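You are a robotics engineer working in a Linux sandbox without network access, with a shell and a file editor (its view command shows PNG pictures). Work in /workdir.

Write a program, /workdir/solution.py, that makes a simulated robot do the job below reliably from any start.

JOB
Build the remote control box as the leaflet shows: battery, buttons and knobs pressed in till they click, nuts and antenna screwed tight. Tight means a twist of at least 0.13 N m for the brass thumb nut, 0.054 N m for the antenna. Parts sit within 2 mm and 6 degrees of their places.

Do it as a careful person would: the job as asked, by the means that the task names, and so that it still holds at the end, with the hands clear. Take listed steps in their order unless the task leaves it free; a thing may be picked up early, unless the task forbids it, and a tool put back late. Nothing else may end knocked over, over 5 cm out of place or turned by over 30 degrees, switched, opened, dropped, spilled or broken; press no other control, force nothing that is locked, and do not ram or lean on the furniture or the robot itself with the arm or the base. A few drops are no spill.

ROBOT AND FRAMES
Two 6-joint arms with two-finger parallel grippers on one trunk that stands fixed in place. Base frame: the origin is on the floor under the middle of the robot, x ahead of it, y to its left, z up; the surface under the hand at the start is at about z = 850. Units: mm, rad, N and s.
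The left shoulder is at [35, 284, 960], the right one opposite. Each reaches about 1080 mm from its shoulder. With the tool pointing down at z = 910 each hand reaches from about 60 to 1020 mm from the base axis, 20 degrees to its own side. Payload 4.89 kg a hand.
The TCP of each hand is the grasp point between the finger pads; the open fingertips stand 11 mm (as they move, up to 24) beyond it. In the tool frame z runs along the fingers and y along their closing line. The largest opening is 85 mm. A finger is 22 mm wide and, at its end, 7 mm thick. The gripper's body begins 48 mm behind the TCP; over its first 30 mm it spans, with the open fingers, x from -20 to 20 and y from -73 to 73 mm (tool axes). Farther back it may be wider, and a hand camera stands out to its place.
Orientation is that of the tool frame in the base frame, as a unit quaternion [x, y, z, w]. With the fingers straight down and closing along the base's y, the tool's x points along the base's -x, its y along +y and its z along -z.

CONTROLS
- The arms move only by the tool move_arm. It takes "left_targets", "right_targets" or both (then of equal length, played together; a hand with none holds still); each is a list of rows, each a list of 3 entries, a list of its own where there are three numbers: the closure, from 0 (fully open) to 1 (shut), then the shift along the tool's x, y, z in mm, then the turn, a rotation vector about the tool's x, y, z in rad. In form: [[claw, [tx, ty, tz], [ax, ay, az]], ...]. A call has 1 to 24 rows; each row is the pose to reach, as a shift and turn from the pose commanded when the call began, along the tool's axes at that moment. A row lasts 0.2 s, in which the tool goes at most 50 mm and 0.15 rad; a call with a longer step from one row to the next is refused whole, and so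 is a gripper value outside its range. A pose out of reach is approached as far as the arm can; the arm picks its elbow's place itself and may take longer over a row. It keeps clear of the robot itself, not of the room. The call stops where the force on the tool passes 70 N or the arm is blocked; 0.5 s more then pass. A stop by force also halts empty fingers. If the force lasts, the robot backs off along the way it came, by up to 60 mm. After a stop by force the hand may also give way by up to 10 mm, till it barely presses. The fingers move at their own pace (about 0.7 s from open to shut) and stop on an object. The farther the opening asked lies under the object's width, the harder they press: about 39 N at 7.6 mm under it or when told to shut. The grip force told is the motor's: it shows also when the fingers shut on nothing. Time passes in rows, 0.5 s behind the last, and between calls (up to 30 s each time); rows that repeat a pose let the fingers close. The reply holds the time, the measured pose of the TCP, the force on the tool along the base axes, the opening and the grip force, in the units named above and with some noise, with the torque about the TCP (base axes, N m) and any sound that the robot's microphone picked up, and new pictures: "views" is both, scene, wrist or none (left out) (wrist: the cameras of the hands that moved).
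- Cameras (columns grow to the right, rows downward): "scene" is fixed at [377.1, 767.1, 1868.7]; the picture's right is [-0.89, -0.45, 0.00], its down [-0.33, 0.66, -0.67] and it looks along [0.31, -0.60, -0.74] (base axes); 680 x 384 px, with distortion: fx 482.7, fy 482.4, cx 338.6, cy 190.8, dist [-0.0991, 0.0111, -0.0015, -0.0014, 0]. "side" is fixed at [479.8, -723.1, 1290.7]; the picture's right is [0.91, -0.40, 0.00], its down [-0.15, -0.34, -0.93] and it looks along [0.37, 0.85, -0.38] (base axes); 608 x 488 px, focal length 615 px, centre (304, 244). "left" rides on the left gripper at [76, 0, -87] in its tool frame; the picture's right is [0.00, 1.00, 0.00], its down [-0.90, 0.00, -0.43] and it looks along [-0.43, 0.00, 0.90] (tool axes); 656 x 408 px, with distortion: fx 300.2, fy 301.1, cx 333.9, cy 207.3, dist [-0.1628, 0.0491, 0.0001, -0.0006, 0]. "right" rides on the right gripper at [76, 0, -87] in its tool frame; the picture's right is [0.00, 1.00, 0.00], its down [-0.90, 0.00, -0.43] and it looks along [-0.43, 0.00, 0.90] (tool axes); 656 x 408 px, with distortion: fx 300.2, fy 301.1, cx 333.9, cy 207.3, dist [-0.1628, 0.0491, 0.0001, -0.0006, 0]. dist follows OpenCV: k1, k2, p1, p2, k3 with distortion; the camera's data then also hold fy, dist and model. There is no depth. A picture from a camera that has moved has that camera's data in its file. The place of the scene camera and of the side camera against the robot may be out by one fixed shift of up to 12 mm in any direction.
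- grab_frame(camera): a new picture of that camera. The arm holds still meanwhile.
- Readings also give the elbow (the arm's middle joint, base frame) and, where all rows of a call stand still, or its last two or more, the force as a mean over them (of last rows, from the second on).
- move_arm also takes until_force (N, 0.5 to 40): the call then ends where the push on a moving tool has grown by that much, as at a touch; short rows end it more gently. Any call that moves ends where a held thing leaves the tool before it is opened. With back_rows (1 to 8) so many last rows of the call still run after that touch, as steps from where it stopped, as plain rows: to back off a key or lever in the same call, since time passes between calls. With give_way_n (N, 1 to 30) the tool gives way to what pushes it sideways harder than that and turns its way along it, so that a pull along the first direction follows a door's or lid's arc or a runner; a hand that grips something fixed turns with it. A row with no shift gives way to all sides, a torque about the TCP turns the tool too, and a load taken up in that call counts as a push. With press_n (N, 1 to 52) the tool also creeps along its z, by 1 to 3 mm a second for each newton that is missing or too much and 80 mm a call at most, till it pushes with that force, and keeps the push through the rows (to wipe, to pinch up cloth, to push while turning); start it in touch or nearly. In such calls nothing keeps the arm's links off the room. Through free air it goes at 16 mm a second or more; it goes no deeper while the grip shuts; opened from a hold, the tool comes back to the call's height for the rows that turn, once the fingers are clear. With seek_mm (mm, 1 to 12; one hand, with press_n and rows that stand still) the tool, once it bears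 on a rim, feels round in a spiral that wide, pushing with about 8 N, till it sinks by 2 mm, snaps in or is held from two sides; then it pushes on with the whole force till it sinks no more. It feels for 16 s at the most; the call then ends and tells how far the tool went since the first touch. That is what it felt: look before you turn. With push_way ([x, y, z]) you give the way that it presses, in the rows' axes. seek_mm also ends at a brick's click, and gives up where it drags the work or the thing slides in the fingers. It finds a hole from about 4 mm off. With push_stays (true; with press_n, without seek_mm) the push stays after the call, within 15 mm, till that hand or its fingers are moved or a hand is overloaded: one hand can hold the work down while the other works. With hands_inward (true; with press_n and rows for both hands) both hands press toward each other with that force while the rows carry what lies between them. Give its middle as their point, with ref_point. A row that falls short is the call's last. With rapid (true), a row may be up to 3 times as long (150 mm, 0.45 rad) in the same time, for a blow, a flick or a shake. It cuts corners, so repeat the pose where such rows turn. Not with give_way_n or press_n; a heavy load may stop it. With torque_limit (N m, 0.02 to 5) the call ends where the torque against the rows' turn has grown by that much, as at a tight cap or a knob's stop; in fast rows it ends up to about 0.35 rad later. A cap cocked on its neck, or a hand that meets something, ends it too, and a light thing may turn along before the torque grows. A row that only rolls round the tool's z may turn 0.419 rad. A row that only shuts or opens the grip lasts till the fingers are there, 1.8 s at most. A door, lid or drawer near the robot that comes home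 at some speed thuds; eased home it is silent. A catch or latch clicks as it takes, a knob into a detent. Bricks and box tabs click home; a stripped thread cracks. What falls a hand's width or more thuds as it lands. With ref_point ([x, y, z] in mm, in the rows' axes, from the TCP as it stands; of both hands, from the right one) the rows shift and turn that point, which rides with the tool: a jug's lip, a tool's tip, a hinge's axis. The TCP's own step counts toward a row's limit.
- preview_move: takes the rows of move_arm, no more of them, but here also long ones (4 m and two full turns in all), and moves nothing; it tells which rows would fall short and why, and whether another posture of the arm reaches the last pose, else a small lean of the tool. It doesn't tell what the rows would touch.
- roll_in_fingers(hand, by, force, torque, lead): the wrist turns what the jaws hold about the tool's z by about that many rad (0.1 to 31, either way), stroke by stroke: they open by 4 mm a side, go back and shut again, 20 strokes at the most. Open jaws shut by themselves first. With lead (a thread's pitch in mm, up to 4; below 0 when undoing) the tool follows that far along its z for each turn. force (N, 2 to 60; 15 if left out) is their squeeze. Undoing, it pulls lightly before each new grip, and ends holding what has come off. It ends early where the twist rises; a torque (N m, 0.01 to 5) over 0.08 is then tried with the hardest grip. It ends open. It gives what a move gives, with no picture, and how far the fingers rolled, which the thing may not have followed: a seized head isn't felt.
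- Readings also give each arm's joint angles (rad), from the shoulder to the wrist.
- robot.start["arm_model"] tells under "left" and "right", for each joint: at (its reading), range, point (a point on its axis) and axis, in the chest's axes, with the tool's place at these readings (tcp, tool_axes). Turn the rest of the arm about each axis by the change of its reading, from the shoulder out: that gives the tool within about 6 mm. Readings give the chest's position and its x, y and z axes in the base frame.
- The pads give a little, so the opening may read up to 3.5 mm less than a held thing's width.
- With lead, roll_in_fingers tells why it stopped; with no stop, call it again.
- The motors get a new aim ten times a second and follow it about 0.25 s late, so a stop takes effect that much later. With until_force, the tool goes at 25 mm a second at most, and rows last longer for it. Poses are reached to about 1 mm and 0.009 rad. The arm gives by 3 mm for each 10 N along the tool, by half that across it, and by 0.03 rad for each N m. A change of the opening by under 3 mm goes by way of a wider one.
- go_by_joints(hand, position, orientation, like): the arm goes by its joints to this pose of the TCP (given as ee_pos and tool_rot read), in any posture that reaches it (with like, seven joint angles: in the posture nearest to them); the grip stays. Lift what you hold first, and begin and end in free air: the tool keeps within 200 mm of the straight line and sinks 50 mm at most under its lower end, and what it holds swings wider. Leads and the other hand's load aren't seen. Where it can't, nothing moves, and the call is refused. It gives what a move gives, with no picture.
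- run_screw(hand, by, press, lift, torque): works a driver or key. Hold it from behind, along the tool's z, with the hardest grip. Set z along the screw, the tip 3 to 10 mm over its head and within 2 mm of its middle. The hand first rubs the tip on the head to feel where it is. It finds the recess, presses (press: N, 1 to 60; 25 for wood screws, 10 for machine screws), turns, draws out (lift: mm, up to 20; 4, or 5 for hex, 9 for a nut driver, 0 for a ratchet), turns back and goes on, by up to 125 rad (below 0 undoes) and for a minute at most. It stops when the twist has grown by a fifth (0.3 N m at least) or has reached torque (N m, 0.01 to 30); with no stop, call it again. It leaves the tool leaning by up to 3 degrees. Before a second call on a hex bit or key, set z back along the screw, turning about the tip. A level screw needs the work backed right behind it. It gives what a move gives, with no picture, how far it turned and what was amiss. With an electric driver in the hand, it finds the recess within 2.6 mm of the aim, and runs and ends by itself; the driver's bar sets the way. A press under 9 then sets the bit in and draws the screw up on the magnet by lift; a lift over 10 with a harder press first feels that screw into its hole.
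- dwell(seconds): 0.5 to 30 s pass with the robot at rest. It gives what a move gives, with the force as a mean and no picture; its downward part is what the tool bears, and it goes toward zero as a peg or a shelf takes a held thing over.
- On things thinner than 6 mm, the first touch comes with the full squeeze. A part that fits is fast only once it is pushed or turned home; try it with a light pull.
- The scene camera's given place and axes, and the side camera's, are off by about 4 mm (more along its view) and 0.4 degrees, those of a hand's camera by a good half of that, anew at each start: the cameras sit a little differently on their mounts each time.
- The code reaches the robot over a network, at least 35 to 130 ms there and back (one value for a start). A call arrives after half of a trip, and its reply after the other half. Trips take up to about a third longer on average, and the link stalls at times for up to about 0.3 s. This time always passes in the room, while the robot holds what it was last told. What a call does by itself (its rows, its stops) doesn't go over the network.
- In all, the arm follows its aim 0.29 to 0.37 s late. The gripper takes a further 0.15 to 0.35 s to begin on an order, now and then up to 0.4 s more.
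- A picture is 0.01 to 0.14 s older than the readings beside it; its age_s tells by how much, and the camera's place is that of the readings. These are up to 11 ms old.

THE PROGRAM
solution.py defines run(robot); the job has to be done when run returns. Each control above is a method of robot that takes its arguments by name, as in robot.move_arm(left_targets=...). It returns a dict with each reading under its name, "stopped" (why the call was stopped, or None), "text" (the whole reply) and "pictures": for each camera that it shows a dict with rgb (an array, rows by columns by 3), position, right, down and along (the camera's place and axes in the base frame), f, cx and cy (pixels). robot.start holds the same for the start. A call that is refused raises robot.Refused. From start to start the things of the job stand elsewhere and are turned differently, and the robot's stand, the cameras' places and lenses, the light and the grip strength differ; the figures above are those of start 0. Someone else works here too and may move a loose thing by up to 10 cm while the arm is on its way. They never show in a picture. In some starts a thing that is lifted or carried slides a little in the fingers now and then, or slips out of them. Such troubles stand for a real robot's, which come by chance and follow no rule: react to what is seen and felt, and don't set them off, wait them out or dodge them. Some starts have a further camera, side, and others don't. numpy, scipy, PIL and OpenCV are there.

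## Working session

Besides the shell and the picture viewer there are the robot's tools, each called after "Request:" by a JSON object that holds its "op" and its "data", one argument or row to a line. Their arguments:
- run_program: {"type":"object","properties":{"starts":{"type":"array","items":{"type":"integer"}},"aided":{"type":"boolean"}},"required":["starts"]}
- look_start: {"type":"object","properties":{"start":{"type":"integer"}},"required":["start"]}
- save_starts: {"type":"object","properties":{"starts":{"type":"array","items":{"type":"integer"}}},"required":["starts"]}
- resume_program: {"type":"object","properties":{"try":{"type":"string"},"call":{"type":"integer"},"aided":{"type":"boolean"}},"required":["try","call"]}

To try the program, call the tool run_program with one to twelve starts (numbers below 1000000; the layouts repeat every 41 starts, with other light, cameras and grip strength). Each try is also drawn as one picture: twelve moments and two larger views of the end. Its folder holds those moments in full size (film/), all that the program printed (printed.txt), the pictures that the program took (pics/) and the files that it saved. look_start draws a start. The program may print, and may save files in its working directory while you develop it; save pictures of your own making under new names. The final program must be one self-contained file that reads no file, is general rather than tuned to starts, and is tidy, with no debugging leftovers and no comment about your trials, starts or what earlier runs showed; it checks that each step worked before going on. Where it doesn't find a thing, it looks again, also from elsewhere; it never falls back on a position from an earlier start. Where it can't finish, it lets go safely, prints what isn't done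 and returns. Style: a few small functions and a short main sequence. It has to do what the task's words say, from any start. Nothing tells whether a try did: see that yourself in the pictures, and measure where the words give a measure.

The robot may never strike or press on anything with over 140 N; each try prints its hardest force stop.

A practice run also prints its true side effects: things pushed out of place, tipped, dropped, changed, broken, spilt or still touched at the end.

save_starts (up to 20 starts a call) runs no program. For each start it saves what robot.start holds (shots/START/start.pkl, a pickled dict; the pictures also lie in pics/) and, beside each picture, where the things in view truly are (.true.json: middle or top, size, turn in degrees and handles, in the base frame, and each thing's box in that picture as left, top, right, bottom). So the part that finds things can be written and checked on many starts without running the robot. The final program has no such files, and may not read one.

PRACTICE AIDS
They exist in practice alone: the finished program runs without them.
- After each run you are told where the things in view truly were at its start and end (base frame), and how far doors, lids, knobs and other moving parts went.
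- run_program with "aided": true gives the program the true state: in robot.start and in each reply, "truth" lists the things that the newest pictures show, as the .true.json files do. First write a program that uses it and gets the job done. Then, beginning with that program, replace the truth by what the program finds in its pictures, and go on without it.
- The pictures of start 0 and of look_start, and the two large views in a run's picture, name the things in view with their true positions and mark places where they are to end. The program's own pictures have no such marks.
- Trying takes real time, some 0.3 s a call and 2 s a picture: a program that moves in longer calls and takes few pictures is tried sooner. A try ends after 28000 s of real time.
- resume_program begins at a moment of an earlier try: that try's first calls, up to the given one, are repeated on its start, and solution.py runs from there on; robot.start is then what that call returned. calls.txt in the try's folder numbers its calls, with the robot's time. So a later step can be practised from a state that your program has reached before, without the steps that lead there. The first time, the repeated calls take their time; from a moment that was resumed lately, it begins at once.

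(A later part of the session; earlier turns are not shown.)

```bash
cd /workdir && cat src/c_*.py src/d_*.py
```

```text
# ---------------------------------------------------------------- seeing

def strength(colour, rgb):
    """How strongly each pixel shows a colour: hues run from 0 to 1, shades are logarithms."""
    if colour.startswith('not '):
        return -strength(colour[4:], rgb)
    r, g, b = np.moveaxis(np.log(rgb + 3), -1, 0)
    light = np.log(rgb.sum(-1) + 9)
    if colour in ('light', 'dark', 'black', 'any'):
        return {'light': light, 'dark': -light, 'black': 3 * (r - g) - light, 'any': 0 * light}[colour]
    terms = {'red': [1.5 * (r - g - 0.5)], 'green': [2 * (g - r - 0.35), 2 * (g - b - 0.35)], 'blue': [2 * (b - g - 0.35)],
             'yellow': [1.5 * (g - b - 0.4), 4 * (0.65 - r + g), 4 * (r - g + 0.15)],
             'navy': [2 * (b - r)], 'greenish': [6 * (g - r), 6 * (g - b)]}[colour]
    return np.clip(np.min(terms, axis=0), 0, 1)


class Camera:
    """What is known of how a camera sits off its given place: a shift and a turn, and their information matrix."""

    def __init__(self):
        self.offset = np.zeros(6)
        self.information = np.diag(1 / np.repeat([2.0, 0.2], 3) ** 2)


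class View:
    """A picture with its camera."""

    def __init__(self, picture, arm=None):
        self.camera = arm.camera if arm else Camera()
        self.given = shift(*picture['position'])
        self.given[:3, :3] = Rotation.from_matrix(np.column_stack([picture[k] for k in ('right', 'down', 'along')])).as_matrix()
        self.focal = np.array([picture['f'], picture.get('fy', picture['f'])])
        self.middle = np.array([picture['cx'], picture['cy']])
        self.distortion = picture.get('dist', np.zeros(5))
        rgb = cv2.GaussianBlur(picture['rgb'].astype(np.float32), (0, 0), 0.7)
        pixels = rgb[::4, ::4].reshape(-1, 3) + 1
        grey = pixels[(np.ptp(pixels, axis=1) < 0.3 * pixels.max(1)) & (pixels.max(1) < 245) & (pixels.sum(1) > np.median(pixels.sum(1)))]
        white = np.median(grey / grey.mean(1, keepdims=True), axis=0) if len(grey) else np.ones(3)
        self.rgb = (rgb / white).astype(np.float32)
        self.free = np.zeros(rgb.shape[:2], np.uint8)
        self.free[3:-3, 3:-3] = 1
        if arm:
            self.hide_hand(arm.pose, arm.gap)

    def hide_hand(self, tool, gap):
        tip, half = tip_length(gap) + 1.5, gap / 2
        for side in ([1, 1, 1], [1, -1, 1]):
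            finger = np.vstack([grid([-12, 12], [half - 1, half + 10], [tip]), grid([-12, 12], [half - 1, half + 16], [tip - 40])])
            link = np.vstack([grid([-15, 15], [half - 1, half + 33], [tip - 36]), grid([-21, 21], [0, 75], [-50])])
            for piece in (finger, link):
                self.hide(apply(tool, piece * side))

    def hide(self, corners, margin=1):
        outline = cv2.convexHull(np.rint(self.project(corners)).astype(np.int32))
        cv2.polylines(cv2.fillConvexPoly(self.free, outline, 0), [outline], True, 0, margin)

    @property
    def pose(self):
        return self.given @ nudge(self.camera.offset)

    def project(self, points, pose=None):
        local = apply(np.linalg.inv(self.pose if pose is None else pose), points)
        x, y = np.moveaxis(local[..., :2] / np.maximum(local[..., 2:], 1), -1, 0)
        k1, k2, p1, p2, k3 = self.distortion
        r = np.minimum(x * x + y * y, 3)
        bulge = 1 + r * (k1 + r * (k2 + r * k3))
        bent = np.stack([x * bulge + 2 * p1 * x * y + p2 * (r + 2 * x * x), y * bulge + p1 * (r + 2 * y * y) + 2 * p2 * x * y], -1)
        return bent * self.focal + self.middle

    def sees(self, pixels):
        return ndimage.map_coordinates(self.free, [pixels[..., 1], pixels[..., 0]], order=0) > 0

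    def sample(self, pixels):
        if not pixels.size:
            return np.zeros((*pixels.shape[:2], 3))
        return cv2.remap(self.rgb, pixels.astype(np.float32), None, cv2.INTER_LINEAR, borderMode=cv2.BORDER_REPLICATE)


def outline(thing, view):
    """Yield for each coloured piece the points of its visible outline, and points just outside these."""
    eye = place_of(np.linalg.inv(thing.pose) @ view.pose)
    for piece in thing.pieces:
        if piece.colour is None or not (piece.solid or unit(eye - piece.corners[0])[2] > 0.2):
            continue
        local = apply(np.linalg.inv(view.pose) @ thing.pose, piece.corners)
        order = cv2.convexHull((local[:, :2] / local[:, 2:]).astype(np.float32), returnPoints=False).ravel()
        loop = piece.corners[np.append(order, order[0])]
        run = np.append(0, np.cumsum(distance(loop[1:], loop[:-1])))
        count = int(np.clip(run[-1] / 2.5, 12, 90))
        at = (np.arange(count) + 0.5) * run[-1] / count
        edge = np.searchsorted(run, at) - 1
        tangents = unit(loop[edge + 1] - loop[edge])
        points = loop[edge] + tangents * (at - run[edge])[:, None]
        outside = points + 0.6 * unit(np.cross(tangents, points - eye))
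        shown = np.ones(count, bool)
        for other in thing.pieces:
            if other.solid and other is not piece:
                enter, leave = other.crossing(eye, outside - eye)
                shown &= (enter >= leave) | ((enter > 0.992) & (other.colour != piece.colour or piece.colour == 'any'))
        yield piece.colour, points[shown], outside[shown]


def find_edges(thing, view, reach):
    """Look for the thing's outline within so many pixels: a sharp change with the right colour on the inside.
    Returns its points, their normals in the picture, the pixels where it was found, how clear and how far off."""
    found = [np.zeros((0, 9))]
    offsets = np.arange(-reach - 2, reach + 2.1, 0.5)
    for colour, points, outside in outline(thing, view):
        pixels, beyond = view.project(apply(thing.pose, np.stack([points, outside])))
        normals = unit(beyond - pixels)
        rgb = view.sample(pixels[:, None] + normals[:, None] * offsets[:, None])
        shade = strength(colour, rgb)
        gate = np.clip(3 * (shade[:, :-8] - shade[:, 8:]), 0, 1) if colour != 'any' else 0.8
        sharp = distance(np.log(rgb[:, 2:-6] + 4), np.log(rgb[:, 6:-2] + 4))
        steps, slopes = gate * np.tanh(2.5 * sharp), distance(rgb[:, 3:-5], rgb[:, 5:-3])
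        rows, best = np.arange(len(steps)), (steps * np.exp(-(offsets[4:-4] / reach) ** 2 / 4)).argmax(1)
        slopes *= np.abs(np.arange(steps.shape[1]) - best[:, None]) < 5
        near = np.maximum(slopes - 0.7 * slopes.max(1, keepdims=True), 0)
        miss = (near * offsets[4:-4]).sum(1) / (near.sum(1) + 1e-9)
        rows = np.column_stack([points, normals, pixels + normals * miss[:, None], steps[rows, best], miss])
        found.append(rows[view.sees(pixels)])
    found = np.vstack(found)
    return found[:, :3], found[:, 3:5], found[:, 5:7], found[:, 7], found[:, 8]


def fit(thing, views, freedom, reaches=(8, 5, 3, 2, 2), calibrate=False, frame=None):
    """Move a thing until its outline lies on the edges in the views. `freedom` says how far its pose may be off
    along and about the axes of the frame (its own if none is given). With `calibrate` the camera is refined too."""
    frame = thing.pose if frame is None else frame
    camera, change, inner = views[0].camera, np.zeros(12), np.linalg.inv(frame) @ thing.pose
    prior = block_diag(np.diag(1 / np.maximum(freedom, 1e-3) ** 2), camera.information)
    size, offset = 12 if calibrate else 6, camera.offset.copy()
    for reach in reaches:
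        information, pull = prior[:size, :size].copy(), -(prior @ change)[:size]
        trials = change + np.vstack([np.zeros(12), 0.01 * np.eye(12)[:size]])
        poses = frame @ nudge(trials) @ inner
        for view in views:
            points, normals, pixels, clear, miss = find_edges(thing.at(poses[0]), view, reach)
            cameras = view.given @ nudge(offset + trials[:, 6:]) if calibrate else view.pose
            errors = ((view.project(apply(poses, points), cameras) - pixels) * normals).sum(-1)
            slopes = (errors[1:] - errors[0]) / 0.01
            weights = clear ** 2 / (1 + (3 * miss / reach) ** 2)
            information += slopes * weights @ slopes.T
            pull -= slopes * weights @ errors[0]
        change[:size] += np.linalg.solve(information, pull)
        if calibrate:
            camera.offset = offset + change[6:]
    if calibrate:
        camera.information = np.linalg.inv(np.linalg.inv(information)[6:, 6:])
    return thing.at(frame @ nudge(change) @ inner)


def support(thing, views):
    """The share of the thing's outline that the views bear out; a short outline counts for less."""
    clear, miss = np.hstack([find_edges(thing, view, 3)[3:] for view in views])
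    return float((clear * np.exp(-(miss / 1.5) ** 2)).sum() / (len(clear) + 12))


class Mosaic:
    """Views redrawn as seen from above. The area is given by a pose and half its sides. `floor` lifts its
    points to the surface of interest; what lies behind the `hidden` things is left out."""

    def __init__(self, views, centre, sides, cell, floor=None, hidden=()):
        self.centre, self.cell = centre, cell
        self.x, self.y = np.meshgrid(*[np.arange(-side, side, cell) for side in sides])
        points = apply(centre, np.stack([self.x, self.y, 0 * self.x], -1))
        if floor:
            points[..., 2] = floor(points)
        self.layers = []
        for view in views:
            pixels = view.project(points)
            shown = np.ones(points[::4, ::4].shape[:2], np.uint8)
            for thing in hidden:
                shown[thing.hides(points[::4, ::4], place_of(view.pose))] = 0
            shown = cv2.resize(cv2.erode(shown, None), self.x.shape[::-1], interpolation=cv2.INTER_NEAREST)
            self.layers.append((view.sample(pixels), view.sees(pixels) * shown.astype(np.float32)))

    def search(self, kind, colour, yaws=(0,), rim=6, least=0.15):
        """Poses where the shape's pieces of this colour stand out against a rim around them, the best first."""
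        corners = np.vstack([piece.corners for piece in SHAPES[kind] if piece.colour == colour])
        count = sum(seen for _, seen in self.layers)
        image = sum(strength(colour, rgb) * seen for rgb, seen in self.layers) / np.maximum(count, 1)
        half, scores = int((distance(corners[:, :2], 0).max() + rim) / self.cell) + 1, []
        for yaw in yaws:
            inside = np.zeros((2 * half + 1,) * 2, np.float32)
            cv2.fillConvexPoly(inside, cv2.convexHull(np.rint(apply(spin(yaw), corners)[:, :2] / self.cell + half).astype(np.int32)), 1)
            around = cv2.dilate(inside, disc(round(rim / self.cell))) - inside
            sums, seen = [np.array([cv2.filter2D(layer, -1, mask / mask.sum(), borderType=cv2.BORDER_CONSTANT) for mask in (inside, around)])
                          for layer in (image, np.minimum(count, 1))]
            scores.append(np.subtract(*(sums / (seen + 1e-3))) * np.clip(2 * seen.min(0) - 0.5, 0, 1))
        score, which = np.max(scores, 0), np.argmax(scores, 0)
        peaks = zip(*np.nonzero((score == ndimage.maximum_filter(score, int(16 / self.cell))) & (score > least)))
        return [self.centre @ shift(self.x[p], self.y[p]) @ spin(yaws[which[p]]) for p in sorted(peaks, key=lambda p: -score[p])]


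# ---------------------------------------------------------------- keeping clear

def tip_length(opening):
    """How far the fingertips stand beyond the TCP."""
    return np.sqrt(57 ** 2 - (opening / 2 - 5) ** 2) - 32


def finger_points(opening):
    """Points on the outside of both fingers, in the tool frame."""
    points = []
    for back in np.arange(0, 49, 4):
        thickness = np.interp(back, [0, 5, 48], [7, 12.5, 30.5])
        outline = [(x, 1) for x in np.linspace(-11, 11, 7)] + list(grid([-11, 11], [0, 0.35, 0.7]))
        points += [(x, side * (opening / 2 + share * thickness), tip_length(opening) - back)
                   for x, share in outline for side in (-1, 1)]
    return np.array(points)


def body_points(opening):
    """Points on the gripper's body, its camera and the flange, in the tool frame."""
    half, level = opening / 2, tip_length(opening) - 50
    links = np.linspace([half + 33, level], [63 + opening / 8, -60 - opening / 3.3], 5)
    return np.vstack([grid(np.linspace(-20, 20, 4), np.linspace(-half - 20, half + 20, 7), [level]),
                      [(x, side * y, z) for y, z in links for x in (-14, 0, 14) for side in (-1, 1)],
                      grid([-20, 20], np.linspace(-40, 40, 7), [-48, -63, -78]),
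                      grid(np.linspace(35, 102, 6), np.linspace(-25, 25, 4), [-72, -98, -125]),
                      lathe((42, -85), (42, -115), (55, -145), (55, -190))])


class Room:
    """A height map of all that the hands must not touch."""
    CORNER = np.array([100, -900])
    MARGINS = [(1, 7), (3, 11), (8, 20)]

    def __init__(self):
        self.front = np.array([-1.0, 0, 0])
        self.furnish([])
        self.update([])

    def raise_to(self, heights, things):
        for thing, piece in [(thing, piece) for thing in things for piece in thing.pieces if piece.solid]:
            corners = apply(thing.pose, piece.corners) - [*self.CORNER, 0]
            low, high = np.clip([corners.min(0)[:2], corners.max(0)[:2] + 2], 0, heights.shape).astype(int)
            x, y = np.ogrid[low[0]:high[0], low[1]:high[1]]
            top, bottom = np.inf, -np.inf
            for a, b, c, d in np.unique(ConvexHull(corners).equations.round(5), axis=0):
                level = -(a * x + b * y + d) / (c or 1e-6)
                top, bottom = (np.minimum(top, level), bottom) if c >= 0 else (top, np.maximum(bottom, level))
            heights[x, y] = np.maximum(heights[x, y], np.where(top >= bottom, top, 0))
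        return heights

    def furnish(self, things):
        self.fixed = self.raise_to(np.full((1400, 1800), TABLE, np.float32), things)

    def update(self, things):
        heights, self.maps, grown = self.raise_to(self.fixed.copy(), things), {}, 0
        for margin in sorted(np.ravel(self.MARGINS)):
            heights = cv2.dilate(heights, disc(margin - grown))
            self.maps[margin], grown = heights, margin

    def above(self, points, margin):
        """Height of the points over all that stands within the margin."""
        cells = np.clip(np.rint(points[..., :2]).astype(int) - self.CORNER, 0, np.subtract(self.fixed.shape, 1))
        return points[..., 2] - self.maps[margin][cells[..., 0], cells[..., 1]]

    def headroom(self, arm, poses, opening):
        """For each pair of margins and each tool pose, how far the hand could sink before it came too near to something."""
        fingers = apply(poses, finger_points(opening))
        body = np.concatenate([apply(poses, body_points(opening)), arm.wrist_points(poses)], axis=-2)
        return np.array([np.minimum(self.above(fingers, near).min(-1) - 0.7, self.above(body, far).min(-1) - far)
                         for near, far in self.MARGINS])


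# ---------------------------------------------------------------- the arms

CARRYING_HEIGHT = 43


class Arm:
    """One arm with its gripper and camera. It keeps track of the commanded pose, called the aim, and of the part
    that it holds: its pose in the tool frame, its width between the fingers and where the tool took it."""

    def __init__(self, robot, name, room):
        self.robot, self.name, self.room = robot, name, room
        self.side = 1 if name == 'left' else -1
        self.base = np.add(robot.start['chest position'], robot.start['arm_model'][name]['point'][0])
        self.camera, self.clicked, self.parking = Camera(), False, shift(320, 600 * self.side, 1120) @ DOWN
        self.read(robot.start)
        self.aim, self.opening = self.pose, 85.0
        self.held = self.width = self.source = None

    def read(self, reply):
        self.pose = shift(*reply[self.name + '_ee_pos'])
        self.pose[:3, :3] = Rotation.from_quat(reply[self.name + '_tool_rot']).as_matrix()
        self.force = np.array(reply[self.name + '_contact_force'])
        self.torque = np.array(reply[self.name + '_ft_torque'])
        self.gap, self.text, self.stopped = reply[self.name + '_finger_gap'], reply['text'], reply['stopped']
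        self.clicked |= bool(re.search('heard.*(snap|click)', self.text))

    def wrist(self, place, along):
        """The wrist's centre, the axis of its middle joint and the normal of the arm's plane."""
        centre = place - 242 * along
        out = (centre - self.base)[..., :2]
        swing = np.arctan2(out[..., 1], out[..., 0]) + self.side * np.arcsin(134 / np.maximum(distance(out, 0), 134))
        normal = np.stack([-np.sin(swing), np.cos(swing), 0 * swing], -1)
        return centre, unit(np.cross(along, normal)), normal

    def wrist_points(self, poses):
        centre, axis, normal = self.wrist(place_of(poses), poses[..., :3, 2])
        joints = np.stack([centre, centre - 100 * axis, centre - 100 * axis + 134 * self.side * normal], -2)
        ball = lathe((30, -55), (65, -20))[::2]
        return (joints[..., None, :] + ball).reshape(*joints.shape[:-2], -1, 3)

    def stretch(self, place, along):
        """Distance from the shoulder to the forearm's end."""
        centre, axis, normal = self.wrist(place, along)
        return distance(centre - 100 * axis + 134 * self.side * normal, self.base)

    def roll(self, poses):
        """Angle of the last joint."""
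        _, axis, _ = self.wrist(place_of(poses), poses[..., :3, 2])
        return np.degrees(np.arctan2((axis * poses[..., :3, 1]).sum(-1), -(axis * poses[..., :3, 0]).sum(-1)))

    def reaches(self, poses):
        stretch = self.stretch(place_of(poses), poses[..., :3, 2])
        return (stretch < 803) & (stretch > 280) & (np.abs(self.roll(poses)) < 163)

    def posed(self, place, along, roll):
        """The tool pose with this direction and roll, drawn toward the shoulder until it is in reach."""
        while self.stretch(place, along) > 805:
            place = place - 2 * unit((place - self.base) * [1, 1, 0])
        _, axis, _ = self.wrist(place, along)
        x = -(turn(roll * along)[:3, :3] @ axis)
        pose = shift(*place)
        pose[:3, :3] = np.column_stack([x, np.cross(along, x), along])
        return pose

    def line(self, start, goal, step=42):
        """Poses along a straight line, with the last joint kept away from its stops."""
        ends = np.array([[*place_of(p), *p[:3, 2], self.roll(p)] for p in (start, goal)])
        count = max(1, int(np.ceil(distance(*ends[:, :3]) / step)))
        while True:
            path = [self.posed(v[:3], unit(v[3:6]), v[6]) for v in np.linspace(*ends, count + 1)[1:-1]] + [goal]
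            steps = np.linalg.inv([start] + path[:-1]) @ path
            if distance(rotation_of(steps), 0).max() < 8.3 and distance(place_of(steps), 0).max() < 48:
                return path
            count += 1

    def play(self, poses, **options):
        """Run through the poses, one a row. Returns whether the last was reached."""
        for first in range(0, len(poses), 24):
            chunk = np.array(poses[first:first + 24])
            steps = np.linalg.inv(self.aim) @ chunk
            rows, last = [], np.zeros(3)
            for move, angles in zip(place_of(steps), np.radians(rotation_of(steps))):
                last = angles - 2 * np.pi * unit(angles) if distance(angles, last) > np.pi else angles
                rows.append([1 - self.opening / 85, move.tolist(), last.tolist()])
            self.read(self.robot.move_arm(**{self.name + '_targets': rows}, **options))
            way, self.aim = place_of(chunk[-1]) - place_of(self.aim), chunk[-1]
            if 'left the tool' in self.text:
                self.aim, self.held = self.pose, None
                raise Trouble(f'a part slipped out of the {self.name} hand')
            if 'press_n' in options or re.search('measured one|out of reach', self.text):
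                self.aim = self.pose
                return False
            if self.stopped:
                self.aim = shift(*way * ((place_of(self.pose) - place_of(self.aim)) @ way) / (way @ way + 1e-9)) @ self.aim
                return False
        return True

    def move(self, *poses):
        """Move through free air along straight lines. The arm scatters about its aim, so a small miss counts for little."""
        path = [p for start, goal in zip([self.aim, *poses], poses) for p in self.line(start, goal)]
        if not self.play(path):
            raise Trouble(f'the {self.name} arm was stopped: {self.stopped or "out of reach"}')
        error = np.linalg.inv(self.aim) @ self.pose
        error = np.append(place_of(error), rotation_of(error))
        self.aim = self.aim @ nudge(error if np.abs(error / [4, 4, 4, 1, 1, 1]).max() > 1 else 0.12 * error)

    def feel(self, goal, force, step=1.5):
        """Move in short rows until the goal or a touch of this force. Returns whether the goal was reached."""
        return self.play(self.line(self.aim, goal, step), until_force=force)

    def grip(self, opening):
        self.opening = float(np.clip(opening, 0, 85))
        self.play([self.aim])

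    def lifted(self, pose, height):
        place = place_of(pose) + UP * max(0, height - pose[2, 3])
        return self.posed(place, pose[:3, 2], self.roll(pose))

    def backed(self, pose, rise):
        """The pose drawn upward without moving along the closing line."""
        way = UP - pose[:3, 1] * pose[2, 1]
        return self.lifted(shift(*way * rise / way[2]) @ pose, 0)

    def headroom(self, path):
        """For each pose how far the hand could sink and still be well clear, with what it holds."""
        path, opening = np.array(path), max(self.opening, self.gap)
        points, level = finger_points(opening)[:26], TABLE
        if self.held:
            corners = self.held.at(np.eye(4)).corners
            box = grid(*[np.linspace(low, high, 2 + int((high - low) / 15)) for low, high in zip(corners.min(0), corners.max(0))])
            points, level = np.vstack([points, apply(self.held.pose, box)]), TABLE + CARRYING_HEIGHT
        points = apply(path, points)
        return np.min([self.room.above(points, 11).min(-1) - 10, points[..., 2].min(-1) - level,
                       self.room.headroom(self, path, opening)[-1]], axis=0)

    def way(self, corners):
        """A path by these corners that rises over what is in the way, and how far it rises at each pose."""
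        path = [corners[0]] + [p for a, b in zip(corners, corners[1:]) for p in self.line(a, b, 20)]
        needed, rows = ndimage.maximum_filter1d(np.maximum(-self.headroom(path), 0), 3), np.arange(len(path))
        rises = (needed - 15 * np.abs(rows[:, None] - rows)).max(1)
        return [self.lifted(pose, pose[2, 3] + rise) if rise else pose for pose, rise in zip(path, rises)], rises

    def travel(self, goal):
        """Go to the goal on a short and low way that is well clear of everything, slowly if a part is held."""
        best, least, climbing = None, np.inf, np.inf
        for detours in sorted(grid(*[range(0, 211, 70)] * 2).tolist(), key=sum):
            if sum(detours) > 10 * climbing:
                break
            corners = [self.lifted(shift(*detour * self.room.front) @ pose, 0) for detour, pose in zip(detours, (self.aim, goal)) if detour]
            path, rises = self.way([self.aim, *corners, goal])
            if len(path) + rises.sum() / 30 < least and rises.max() < 250 and self.headroom(path).min() > -3:
                best, least, climbing = path, len(path) + rises.sum() / 30, rises.sum() / 30
        if best is None:
            raise Trouble('no clear way')
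        stops = [self.aim, *best[:-1:1 if self.held else 2], best[-1], goal]
        self.move(*[pose for before, pose in zip(stops, stops[1:]) if np.abs(pose - before).max() > 0.01 or pose is goal])

    def heading(self, point):
        return np.degrees(np.arctan2(*(point - self.base)[1::-1]))

    def viewpoint(self, point, standoff, roll):
        """A pose that points the tool at the point, as steeply as the arm can."""
        for lean, aside, more in sorted(grid(range(0, 61, 5), [0, -40, 40], range(0, 200, 25)).tolist(),
                                        key=lambda way: way[0] + abs(way[1]) / 4 + way[2] / 2):
            facing = spin(self.heading(point) + aside) @ pitch(-lean) @ spin(roll - aside) @ DOWN
            pose = shift(*point) @ facing @ shift(z=-standoff - more)
            if self.reaches(pose) and self.headroom([pose])[0] > 0:
                return pose
        raise Trouble('no place to look from')

    def look(self):
        return View(self.robot.grab_frame(camera=self.name)['pictures'][self.name], self)

    def look_at(self, point, standoff, rolls):
        views = []
        for roll in sorted(rolls, key=lambda roll: abs(roll + self.roll(self.aim))):
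            self.travel(self.viewpoint(point, standoff, roll))
            views.append(self.look())
        return views

    def is_parked(self):
        return distance(place_of(self.pose), place_of(self.parking)) < 20

    def park(self):
        if not self.is_parked():
            self.travel(self.parking)
```

```bash
cd /workdir && cat src/e_*.py src/f_*.py
```

```text
# ---------------------------------------------------------------- finding the things

# How a part may lie: how it is tipped, how far its pose may then be off along and about the room's axes,
# and how much better than a standing part it has to explain the pictures.
LEVEL, PERCHED, LYING, LEANING = [6, 6, 0, 0, 0, 20], [6, 6, 8, 0, 0, 20], [6, 6, 0.5, 2, 2, 20], [6, 6, 6, 20, 20, 20]
ROUND_POSTURES = [[(tip(0), LEVEL, 0), (tip(180), LEVEL, 0.03)], [(tip(0), PERCHED, 0.08)], [(tip(87), LYING, 0.04)],
                  [(tip(35), LEANING, 0.15)]]
BATTERY_POSTURES = [[(tip(0), LEVEL, 0)], [(tip(0), PERCHED, 0.08)], [(tip(90), LYING, 0.04), (pitch(90), LYING, 0.04)],
                    [(tip(angle), LEANING, 0.15) for angle in (25, -25, 90)]]
# What gives a part away from above: a shape, its colour, the width of the rim around it and the least contrast.
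SIGNS = [('red button', 'red', 6, 0.12), ('green button', 'green', 6, 0.2), ('blue button', 'blue', 6, 0.2),
         ('yellow button', 'yellow', 6, 0.3), ('nut', 'yellow', 6, 0.08), ('knob', 'light', 2, 0.25), ('knob', 'dark', 6, 0.7)]
SMALL_PARTS = ['battery', 'nut', 'antenna', 'knob', *[colour + ' button' for colour in RINGS]]
BELIEVABLE = 0.33
# Spots to look at, in the box's axes: where the parts are laid out, and all around.
PARTS_SIDE = [(200, -30), (380, -30), (350, 160)]
ALL_AROUND = [[(0, 20), *PARTS_SIDE], [(300, -220), (100, -200)], [(-100, -200), (-200, -10)]]


class Bench:
    """The arms, and what is known of the things before them. The box is the case with the parts it has got."""

    def __init__(self, robot):
        self.robot, self.room = robot, Room()
        self.left, self.right = Arm(robot, 'left', self.room), Arm(robot, 'right', self.room)
        self.box, self.fixtures, self.loose, self.seats, self.disturbed = None, [], [], [], False

    def furnish(self, pose, leaflets):
        self.box, self.room.front = Thing('case', pose), -pose[:3, 1]
        self.fixtures = [Thing('board', pose), Thing('furniture', pose), *[Thing('leaflet', leaflet) for leaflet in leaflets]]
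        self.room.furnish(self.fixtures)
        self.refresh()

    def refresh(self, without=None):
        self.room.update([self.box, *[thing for thing in self.loose if thing is not without]])

    def use(self, arm):
        """Have the other arm out of the way."""
        (self.right if arm is self.left else self.left).park()
        return arm

    def local(self, points):
        return (points - self.box.point()) @ self.box.pose[:3, :3]

    def nearer_arm(self, point):
        return self.use(self.left if self.local(point)[0] < -100 else self.right)

    def is_at_box(self, point):
        return (np.abs(self.local(point)[:2]) < (100, 63)).all()

    def floor(self, points):
        """The height of what a part would rest on."""
        x, y, _ = np.moveaxis(np.abs(self.local(points)), -1, 0)
        in_box = CASE_FLOOR if self.box.kind == 'case' else PANEL_FACE
        return TABLE + np.select([(x < 95) & (y < 58), (x < 312) & (y < 92)], [in_box, BOARD_TOP], 0)

    def rested(self, kind, turned, place):
        """A part turned this way and resting at this place."""
        part = Thing(kind, shift(*place - Thing(kind, turned).middle) @ turned)
        return part.at(raised(part.pose, self.floor(place) - part.corners[:, 2].min()))


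def is_round(kind):
    return kind not in ('battery', 'panel')


def is_standing(part):
    return part.pose[2, 2] > 0.9999


def colour_of(kind):
    return SHAPES[kind][0].colour


def best_of(things, views):
    return max(things, key=lambda thing: support(thing, views))


def find_board(bench):
    """Find the board roughly, in the first pictures or else in new ones with the hands turned."""
    pictures = list(bench.robot.start['pictures'].values())
    for roll in (60, -120, 0):
        mosaic = Mosaic([View(picture) for picture in pictures], shift(720, 0, TABLE + BOARD_TOP), (700, 700), 6)
        boards = mosaic.search('board', 'greenish', range(-177, 0, 3), rim=18)
        if boards:
            return raised(boards[0], -BOARD_TOP)
        for arm in (bench.left, bench.right):
            arm.move(arm.aim @ spin(roll))
        pictures += [bench.robot.grab_frame(camera=name)['pictures'][name] for name in ('scene', 'left', 'right')]
    raise Trouble('the board is not to be seen')


def spot_box(bench, views):
    """The box where the views show it: by the circuit board in the open case, later by the panel."""
    kind, colour, height = ('case', 'green', 14) if bench.box.kind == 'case' else ('panel', 'navy', PANEL_FACE)
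    guesses = Mosaic(views, raised(bench.box.pose, height), (260, 130), 2).search(kind, colour)
    poses = [bench.box.pose] + [raised(pose, -height) for pose in guesses[:3]]
    return best_of([fit(bench.box.at(pose), views, [8, 8, 0, 0, 0, 4], (16, 12, 8, 5, 3)) for pose in poses], views)


def measure_box(bench, arm, rolls):
    """Measure the box and tune the hand's camera on it. Returns the views, or none if the box does not look right."""
    views, camera = bench.use(arm).look_at(bench.box.point(0, 0, 30), 130, rolls), copy.copy(arm.camera)
    box = fit(spot_box(bench, views), views, [3, 3, 0, 0, 0, 1.5], (12, 8, 5, 3, 2, 2), calibrate=True)
    if support(box, views) < BELIEVABLE:
        arm.camera = camera
        return []
    bench.box = box
    bench.refresh()
    return views


def find_things(bench):
    """Find the case, the panel, the leaflet and the small parts."""
    board = find_board(bench)
    bench.furnish(board, [board @ shift(x) @ LEAFLET for x in (-120, 120)])
    for along in (0, -100, 100):
        views = bench.use(bench.left).look_at(bench.box.point(along, 0, 30), 200, [0])
        case = spot_box(bench, views)
        if support(case, views) > 0.25:
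            break
    bench.furnish(case.pose, [case.pose @ shift(x) @ LEAFLET for x in (-80, 50)])
    for arm in (bench.left, bench.right):
        near_views = measure_box(bench, arm, (-80, 0, 80))
        if not near_views:
            raise Trouble('the case is not to be seen')
        views += near_views
        find_leaflet(bench, views)
        if arm is bench.left:
            find_panel(bench, [(-210, -20)])
    survey(bench, PARTS_SIDE, 0)


def find_leaflet(bench, views):
    """Narrow down where the leaflet stands by the dark picture on it."""
    guesses = Mosaic(views, bench.box.pose @ LEAFLET @ shift(110, 40), (170, 80), 2).search('leaflet', 'dark')
    leaflets = [fit(Thing('leaflet', pose), views, [4, 4, 3, 1, 0, 0]) for pose in guesses[:3]]
    if leaflets and support(best_of(leaflets, views), views) > 0.55:
        bench.furnish(bench.box.pose, [best_of(leaflets, views).pose])


def find_panel(bench, spots):
    """Look for the loose panel at these spots of the bench, one after the other."""
    for spot in spots:
        point = bench.box.point(*spot, 26)
        views = bench.nearer_arm(point).look_at(point, 190, [0])
        for height in (26, PANEL_FACE):
            mosaic = Mosaic(views, bench.box.pose @ shift(*spot, height), (260, 240), 3, hidden=bench.fixtures)
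            guesses = [pose @ spin(flip) for pose in mosaic.search('panel', 'navy', range(0, 180, 6), rim=9)[:2] for flip in (0, 180)]
            panels = [fit(Thing('panel', pose), views, [10, 10, 8, 10, 10, 8], (16, 16, 12, 12, 8, 8, 5, 3)) for pose in guesses]
            if panels and support(best_of(panels, views), views) > BELIEVABLE:
                bench.loose = [thing for thing in bench.loose if thing.kind != 'panel'] + [best_of(panels, views)]
                return bench.refresh()


def print_on(battery, views):
    """How clearly the views show print on the battery's upper face; below zero where it is blank."""
    face, clearness = apply(battery.pose, grid(np.arange(-6, 21, 0.5), np.arange(-10, 10, 0.5), [17.2])), 0
    for view in views:
        facing, pixels = unit(place_of(view.pose) - battery.middle) @ battery.pose[:3, 2], view.project(face).reshape(54, 40, 2)
        if facing > 0.15 and view.sees(pixels).all():
            strokes = cv2.morphologyEx(strength('light', view.sample(pixels)), cv2.MORPH_BLACKHAT, disc(6))
            clearness += facing * (np.percentile(strokes, 95) - 0.13)
    return clearness


def recognise(bench, colour, place, views, enough):
    """The part of this colour, in the posture that explains the views best, with its score.
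    Unlikely postures are tried only while no score is high enough."""
    uneven, found = bench.is_at_box(place) or np.ptp(bench.floor(place + lathe((18, 0)))) > 3, []

    def try_out(guess, freedom, handicap):
        part = fit(guess, views, freedom, frame=shift(*guess.middle))
        capless = part.kind == 'knob' and part.pose[2, 2] < -0.9
        found.append((support(part, views) - (min(handicap, 0.05) if uneven else handicap) - 0.07 * capless, part))

    for stage in range(len(ROUND_POSTURES)):
        for kind in [kind for kind in SMALL_PARTS if colour_of(kind) == colour]:
            for tipped, freedom, handicap in (ROUND_POSTURES if is_round(kind) else BATTERY_POSTURES)[stage]:
                for yaw in [0] if is_round(kind) and tilt_of(tipped) < 1 else range(0, 360, 30):
                    try_out(bench.rested(kind, spin(yaw) @ tipped, place), freedom, handicap)
        if max(score for score, _ in found) > enough:
            break
    else:
        for _, part in sorted(found, key=lambda pair: -pair[0])[:3]:
            try_out(part, LEANING, 0.15)
    score, part = max(found, key=lambda pair: pair[0])
    if part.kind == 'battery':
        part = max(part, part.at(part.pose @ shift(z=17.2) @ tip(180)), key=lambda battery: print_on(battery, views))
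    return score, part


def scan(bench, views, centre, sides, wanted, only=False):
    """Bring the list of loose parts up to date in an area around the centre, for all colours or only for that of the
    wanted kind. On the box nothing but the wanted kind counts."""
    area = shift(*centre[:2], TABLE) @ shift(*-bench.box.point()) @ bench.box.pose
    hidden = [bench.box, *bench.fixtures, *[thing for thing in bench.loose if thing.kind == 'panel']]
    mosaic = Mosaic(views, area, np.add(sides, 20), 1, lambda points: bench.floor(points) + 15, hidden)
    sought, found = wanted and colour_of(wanted), []

    def is_looked_over(colour, point):
        inside = (np.abs(bench.local(point) - bench.local(centre))[:2] < sides).all()
        return inside and (colour == sought or not (only or bench.is_at_box(point)))

    def is_open_ground(point):
        x, y, _ = bench.local(point)
        taken = [seat[:2] for seat in bench.seats[2:]] + [bench.local(part.middle)[:2] for part in found]
        return -330 < x < 486 and y > -335 and all(distance((x, y), spot) > 15 for spot in taken)

    for sign, shade, rim, least in SIGNS:
        colour = colour_of(sign)
        places = [place_of(pose) for pose in mosaic.search(sign, shade, rim=rim, least=least)]
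        for place in [place for place in places if is_looked_over(colour, place)][:10]:
            if is_open_ground(place):
                score, part = recognise(bench, colour, place, views, 0.55 if colour == sought else 0.42)
                if bench.is_at_box(place):
                    found += [part] * bool(score > BELIEVABLE and part.kind == wanted)
                else:
                    found += [part] * bool(score > (0.2 if 'button' in part.kind else BELIEVABLE))

    def is_kept(thing):
        seen = is_looked_over(colour_of(thing.kind), thing.middle) and any(view.sees(view.project([thing.middle]))[0] for view in views)
        return thing.kind == 'panel' or not (seen or any(distance(thing.middle, part.middle) < 15 for part in found))

    bench.loose = list(filter(is_kept, bench.loose)) + found
    bench.refresh()


def survey(bench, spots, roll, wanted=None):
    """Look over the bench from above these spots, for all small parts or for the wanted kind."""
    points = [bench.box.point(*spot, 10) for spot in spots]
    views = [view for point in points for view in bench.nearer_arm(point).look_at(point, 200, [roll])]
    low, high = np.min(spots, 0) - 135, np.max(spots, 0) + 135
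    scan(bench, views, bench.box.point(*(low + high) / 2), (high - low) / 2, wanted, only=bool(wanted))


def look_closely(bench, guess):
    """Measure a part from near by. Returns it with the views, or None if it is not there."""
    arm = bench.nearer_arm(guess.middle)
    if guess.kind == 'panel':
        views = arm.look_at(guess.middle, 120, (-45, 45))
        panel = fit(guess, views, [5, 5, 5, 5, 5, 5], (12, 8, 5, 3, 2, 2))
        bench.loose.remove(guess)
        bench.loose += [panel] * (support(panel, views) > BELIEVABLE)
    else:
        views = arm.look_at(guess.middle, 90, (-50, 50) if is_standing(guess) and not bench.disturbed else (-110, 0, 110))
        bench.loose.remove(guess)
        scan(bench, views, guess.middle, (70, 70), guess.kind)
    near = [thing for thing in bench.loose if thing.kind == guess.kind and distance(thing.middle, guess.middle) < 20]
    return near and (near[0], views)


def locate(bench, kind):
    """Find a loose part of this kind and look at it closely. Returns it with the views."""
    rounds = [(spots, roll) for roll in (0, 80, -80) for spots in ALL_AROUND]
    for _ in range(20):
        known = [thing for thing in bench.loose if thing.kind == kind]
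        if known:
            seen = look_closely(bench, min(known, key=lambda thing: distance(thing.point(), bench.box.point()) + 500 * (not is_standing(thing))))
            if seen:
                return seen
        elif not rounds:
            break
        elif kind == 'panel':
            find_panel(bench, [(-120, -10), *rounds.pop(0)[0]])
        else:
            survey(bench, *rounds.pop(0), kind)
    raise Trouble(f'no {kind} is to be seen')


# ---------------------------------------------------------------- choosing grasps

# A grip: a frame on the part whose y axis is the closing line, the part's width there, and how far the fingertips
# reach beyond the frame's origin.
Grip = namedtuple('Grip', 'frame width depth', defaults=[6])
# grips: the first is the one for the seat, the others serve to turn a part over; lands: how high over its seat a part
# meets it; freed: how high over its seat the hand lets go; twist: the torque that tells a tight thread; squeeze: the
# opening asked for while turning; rights: the tilt from which it falls back upright.
Spec = namedtuple('Spec', 'grips lands freed twist squeeze rights', defaults=[0, None, 0, 22])
SPECS = {'battery': Spec([Grip(shift(2, 0, 16), 26), Grip(shift(z=8.6), 26, 2.5), Grip(shift(z=8.6) @ tip(90), 17, 2.5),
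                          Grip(shift(z=8.6) @ spin(90), 48, 2.5)], lands=8),
         'panel': Spec([Grip(shift(2, -6, 24), 6, 8)], lands=8),
         'nut': Spec([Grip(shift(z=8.5), 20), Grip(shift(z=6) @ tip(90), 12, 6)], lands=4.5, twist=0.14),
         'knob': Spec([Grip(shift(z=11), 20), Grip(shift(z=5), 20), Grip(shift(z=8) @ tip(90), 16, 4)], lands=11.5),
         'antenna': Spec([Grip(shift(z=11), 15)], lands=6, twist=0.07, squeeze=9, rights=5),
         **{colour + ' button': Spec([Grip(shift(z=21.3), 28), Grip(shift(z=7), 24), Grip(shift(z=13.7) @ tip(90), 27.5, 4)],
                                     lands=20, freed=14, rights=16) for colour in RINGS}}
SPIN_STEP = 5
SPINS = spin(-np.arange(0, 360, SPIN_STEP))
TIGHTNESS_COSTS = np.array([np.inf, 25, 6, 0])
DETOUR_COST = 45

# hold: the tool's pose on the part; pick and put: the tool's poses at both ends. Costs are roughly in seconds.
Plan = namedtuple('Plan', 'cost arm hold width pick opening put', defaults=[None] * 6)
NO_PLAN = Plan(np.inf)


def holds(kind, for_seat):
    """The ways to hold a part, as tool poses on it, with their widths and costs."""
    if kind == 'panel':
        ways = grid(range(-40, 41, 5), [90, 270], range(-40, 41, 5), [0], [0])
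    else:
        ways = grid([0], [0] if is_round(kind) else [0, 180], range(-65, 66, 5) if for_seat else range(-180, 180, 5), [0, -6, 6], [0, 2.5])
    rock, side, lean, across, short = ways.T
    grips = SPECS[kind].grips[:1 if for_seat else None]
    poses = [grip.frame @ pitch(rock) @ spin(side) @ pitch(lean) @ DOWN @ shift(z=grip.depth - tip_length(grip.width))
             @ nudge(np.column_stack([-across, 0 * across, -short, np.zeros((len(ways), 3))])) for grip in grips]
    return np.vstack(poses), np.repeat([grip.width for grip in grips], len(ways)), np.tile(np.abs(across) / 3 + 1.2 * short, len(grips))


def effort(arm, poses, rise=20):
    """The cost of tool poses as far as the arm's reach and posture go."""
    lean = np.degrees(np.arccos(np.clip(-poses[..., 2, 2], -1, 1)))
    costs, poses, lean, down = np.full(lean.shape, np.inf), poses[lean < 66], lean[lean < 66], lean < 66
    across = np.maximum(0, -arm.side * poses[:, 1, 3] - 50)
    costs[down] = np.where(arm.reaches(poses) & arm.reaches(raised(poses, rise)), 0.3 * lean + np.abs(arm.roll(poses)) / 80 + across / 20, np.inf)
    return costs


def with_clearance(arm, poses, costs, opening):
    """The costs, raised where the hand comes near to something."""
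    costs, possible = costs.copy(), np.isfinite(costs)
    if possible.any():
        costs[possible] += TIGHTNESS_COSTS[(arm.room.headroom(arm, poses[possible], opening) > 0).sum(0)]
    return costs


def free_runs(possible):
    """For each spin, how many degrees it may go on clockwise and how many back."""
    return [SPIN_STEP * np.cumprod([np.roll(possible, -way * step) for step in range(1, len(possible))], axis=0).sum(0) for way in (1, -1)]


def stroke_costs(costs, turns):
    """Add what the strokes cost when a thread is begun at each spin; they keep away from tight spots."""
    options = []
    for slack in (8, 30):
        possible = costs < costs.min() + slack
        ahead, behind = free_runs(possible)
        strokes = 360 * turns / np.maximum(ahead + behind, 1)
        options.append(np.where(possible & (ahead >= 40), costs + slack + 4 * strokes + 400 / np.maximum(ahead, 1), np.inf))
    return np.min(options, axis=0)


def best_plan(arm, part, goals, goal_costs=0, box=None):
    """The cheapest way for this arm to take the part to one of the goals, which are on the box if it is given."""
    spec, (ways, widths, costs) = SPECS[part.kind], holds(part.kind, bool(box))
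    starts = part.pose @ SPINS if is_round(part.kind) else part.pose[None]
    picks, puts = starts @ ways[:, None], goals @ ways[:, None]
    pick_costs = effort(arm, picks) + 40 * np.abs(picks[..., 2, 1]) * is_round(part.kind)
    put_costs = effort(arm, puts, 10 + (spec.lands - spec.freed if box else 10)) + goal_costs
    if box:
        put_costs += distance(apply(puts, [[76, 0, -87]])[..., 0, :2], box.point()[:2]) / 30
    costs += 6 * arm.is_parked()
    bounds, best = costs + pick_costs.min(1) + put_costs.min(1), NO_PLAN
    for k in np.argsort(bounds):
        if bounds[k] >= best.cost:
            break
        putting = with_clearance(arm, puts[k], put_costs[k], widths[k] + 6)
        if box and spec.twist and np.isfinite(putting.min()):
            putting = stroke_costs(putting, spec.lands)
        put = puts[k][putting.argmin()]
        for room, extra in ((14, 0), (7, 5), (4.5, 20)):
            if costs[k] + pick_costs[k].min() + putting.min() + extra < best.cost:
                picking = with_clearance(arm, picks[k], pick_costs[k], widths[k] + room)
                pick = picks[k][(picking + np.abs(arm.roll(picks[k]) - arm.roll(put)) / 50).argmin()]
                best = cheapest([best, Plan(costs[k] + picking.min() + putting.min() + extra, arm, ways[k], widths[k], pick, widths[k] + room, put)])
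    return best


def cheapest(plans):
    return min(plans, key=lambda plan: plan.cost)


def free_spot(bench, kind):
    """A free place on the table that both arms reach."""
    reach = 100 if kind == 'panel' else 50
    spots = np.array([bench.box.point(x, y) for x, y in sorted(grid(range(-200, 301, 20), [-190, -220, -250]).tolist(),
                                                                key=lambda spot: distance(spot, (80, -190)))])
    around = np.vstack([lathe((radius, 0)) for radius in np.linspace(0, reach, 5)])
    return spots[bench.room.above(spots[:, None] + around, 20).min(1).round().argmax()]


def table_plan(bench, arm, part):
    """Plan a move to a free spot: so that the part stands or falls upright if that can be done, else onto its side
    with its top toward the arm, else upside down."""
    spot, rights = free_spot(bench, part.kind), SPECS[part.kind].rights
    options = [(turned, 0, 0) for turned in SPINS[::3]]
    if part.kind != 'panel' and not is_standing(part):
        tilts = [(share * rights, 20 * share) for share in (0.1, 0.5, 1)] + [(87, 100), (87 + rights / 2, 120), (180, 250)]
        for (tilt, cost), side, way, turned in itertools.product(tilts, (1, -1), (pitch, tip), SPINS[::6]):
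            turned = turned @ way(side * tilt)
            options.append((turned, 2, cost + 25 * (tilt > 80) * (1 - turned[:3, 2] @ unit(arm.base - spot))))
    goals = np.array([raised(bench.rested(part.kind, turned, spot).pose, drop) for turned, drop, _ in options])
    return best_plan(arm, part, goals, np.array([cost for _, _, cost in options]))


def seat_plan(bench, part, seat):
    goal = bench.box.pose @ shift(*seat) @ shift(z=SPECS[part.kind].freed)
    goals = goal @ SPINS if is_round(part.kind) else goal[None]
    return cheapest(best_plan(arm, part, goals, box=bench.box) for arm in (bench.right, bench.left))


def next_move(bench, part, seat):
    """Plan the part's next move. Returns the plan and whether it leads to the seat."""
    bench.refresh(without=part)
    direct = seat_plan(bench, part, seat) if is_standing(part) or part.kind == 'panel' else NO_PLAN
    if direct.cost < DETOUR_COST:
        return direct, True
    first = cheapest(table_plan(bench, arm, part) for arm in (bench.right, bench.left))
    if direct is NO_PLAN:
        return first, False
    if first.cost + DETOUR_COST < direct.cost:
        then = seat_plan(bench, part.at(first.put @ np.linalg.inv(first.hold)), seat)
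        if first.cost + then.cost + DETOUR_COST < direct.cost:
            return first, False
    return direct, True


def pressing_plan(arm, point):
    """Plan to press on a point with the tips of the shut fingers."""
    ways = [pitch(lean) @ DOWN @ spin(roll) @ shift(*np.sign(lean) * np.array(edge), -tip_length(0))
            for roll, edge in ((0, (10.5, 0)), (90, (0, -6))) for lean in range(-45, 46, 5)]
    poses = (shift(*point) @ SPINS[:, None] @ ways).reshape(-1, 4, 4)
    costs = effort(arm, poses, 25) + distance(rotation_of(np.linalg.inv(arm.aim) @ poses), 0) / 10 + 100 * np.abs(poses[:, 2, 1])
    costs = with_clearance(arm, poses, costs, 0)
    return Plan(costs.min(), arm, put=poses[costs.argmin()])


def dragging_plan(bench, part):
    """Plan to draw a part toward more open ground with a fingertip on its top. Returns the plan and the way."""
    ways, around, corners = lathe((25, 0)), np.vstack([lathe((radius, 0)) for radius in (5, 15, 25, 35)]), part.corners
    crowding = np.clip(-bench.room.above(part.middle + np.array([0.5, 1])[:, None, None, None] * ways[:, None] + around, 1), 0, 40)
    top = np.append(corners[:, :2].mean(0), corners[:, 2].max())
    return cheapest(pressing_plan(arm, top) for arm in (bench.right, bench.left)), ways[crowding.mean((0, 2)).argmin()]
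```

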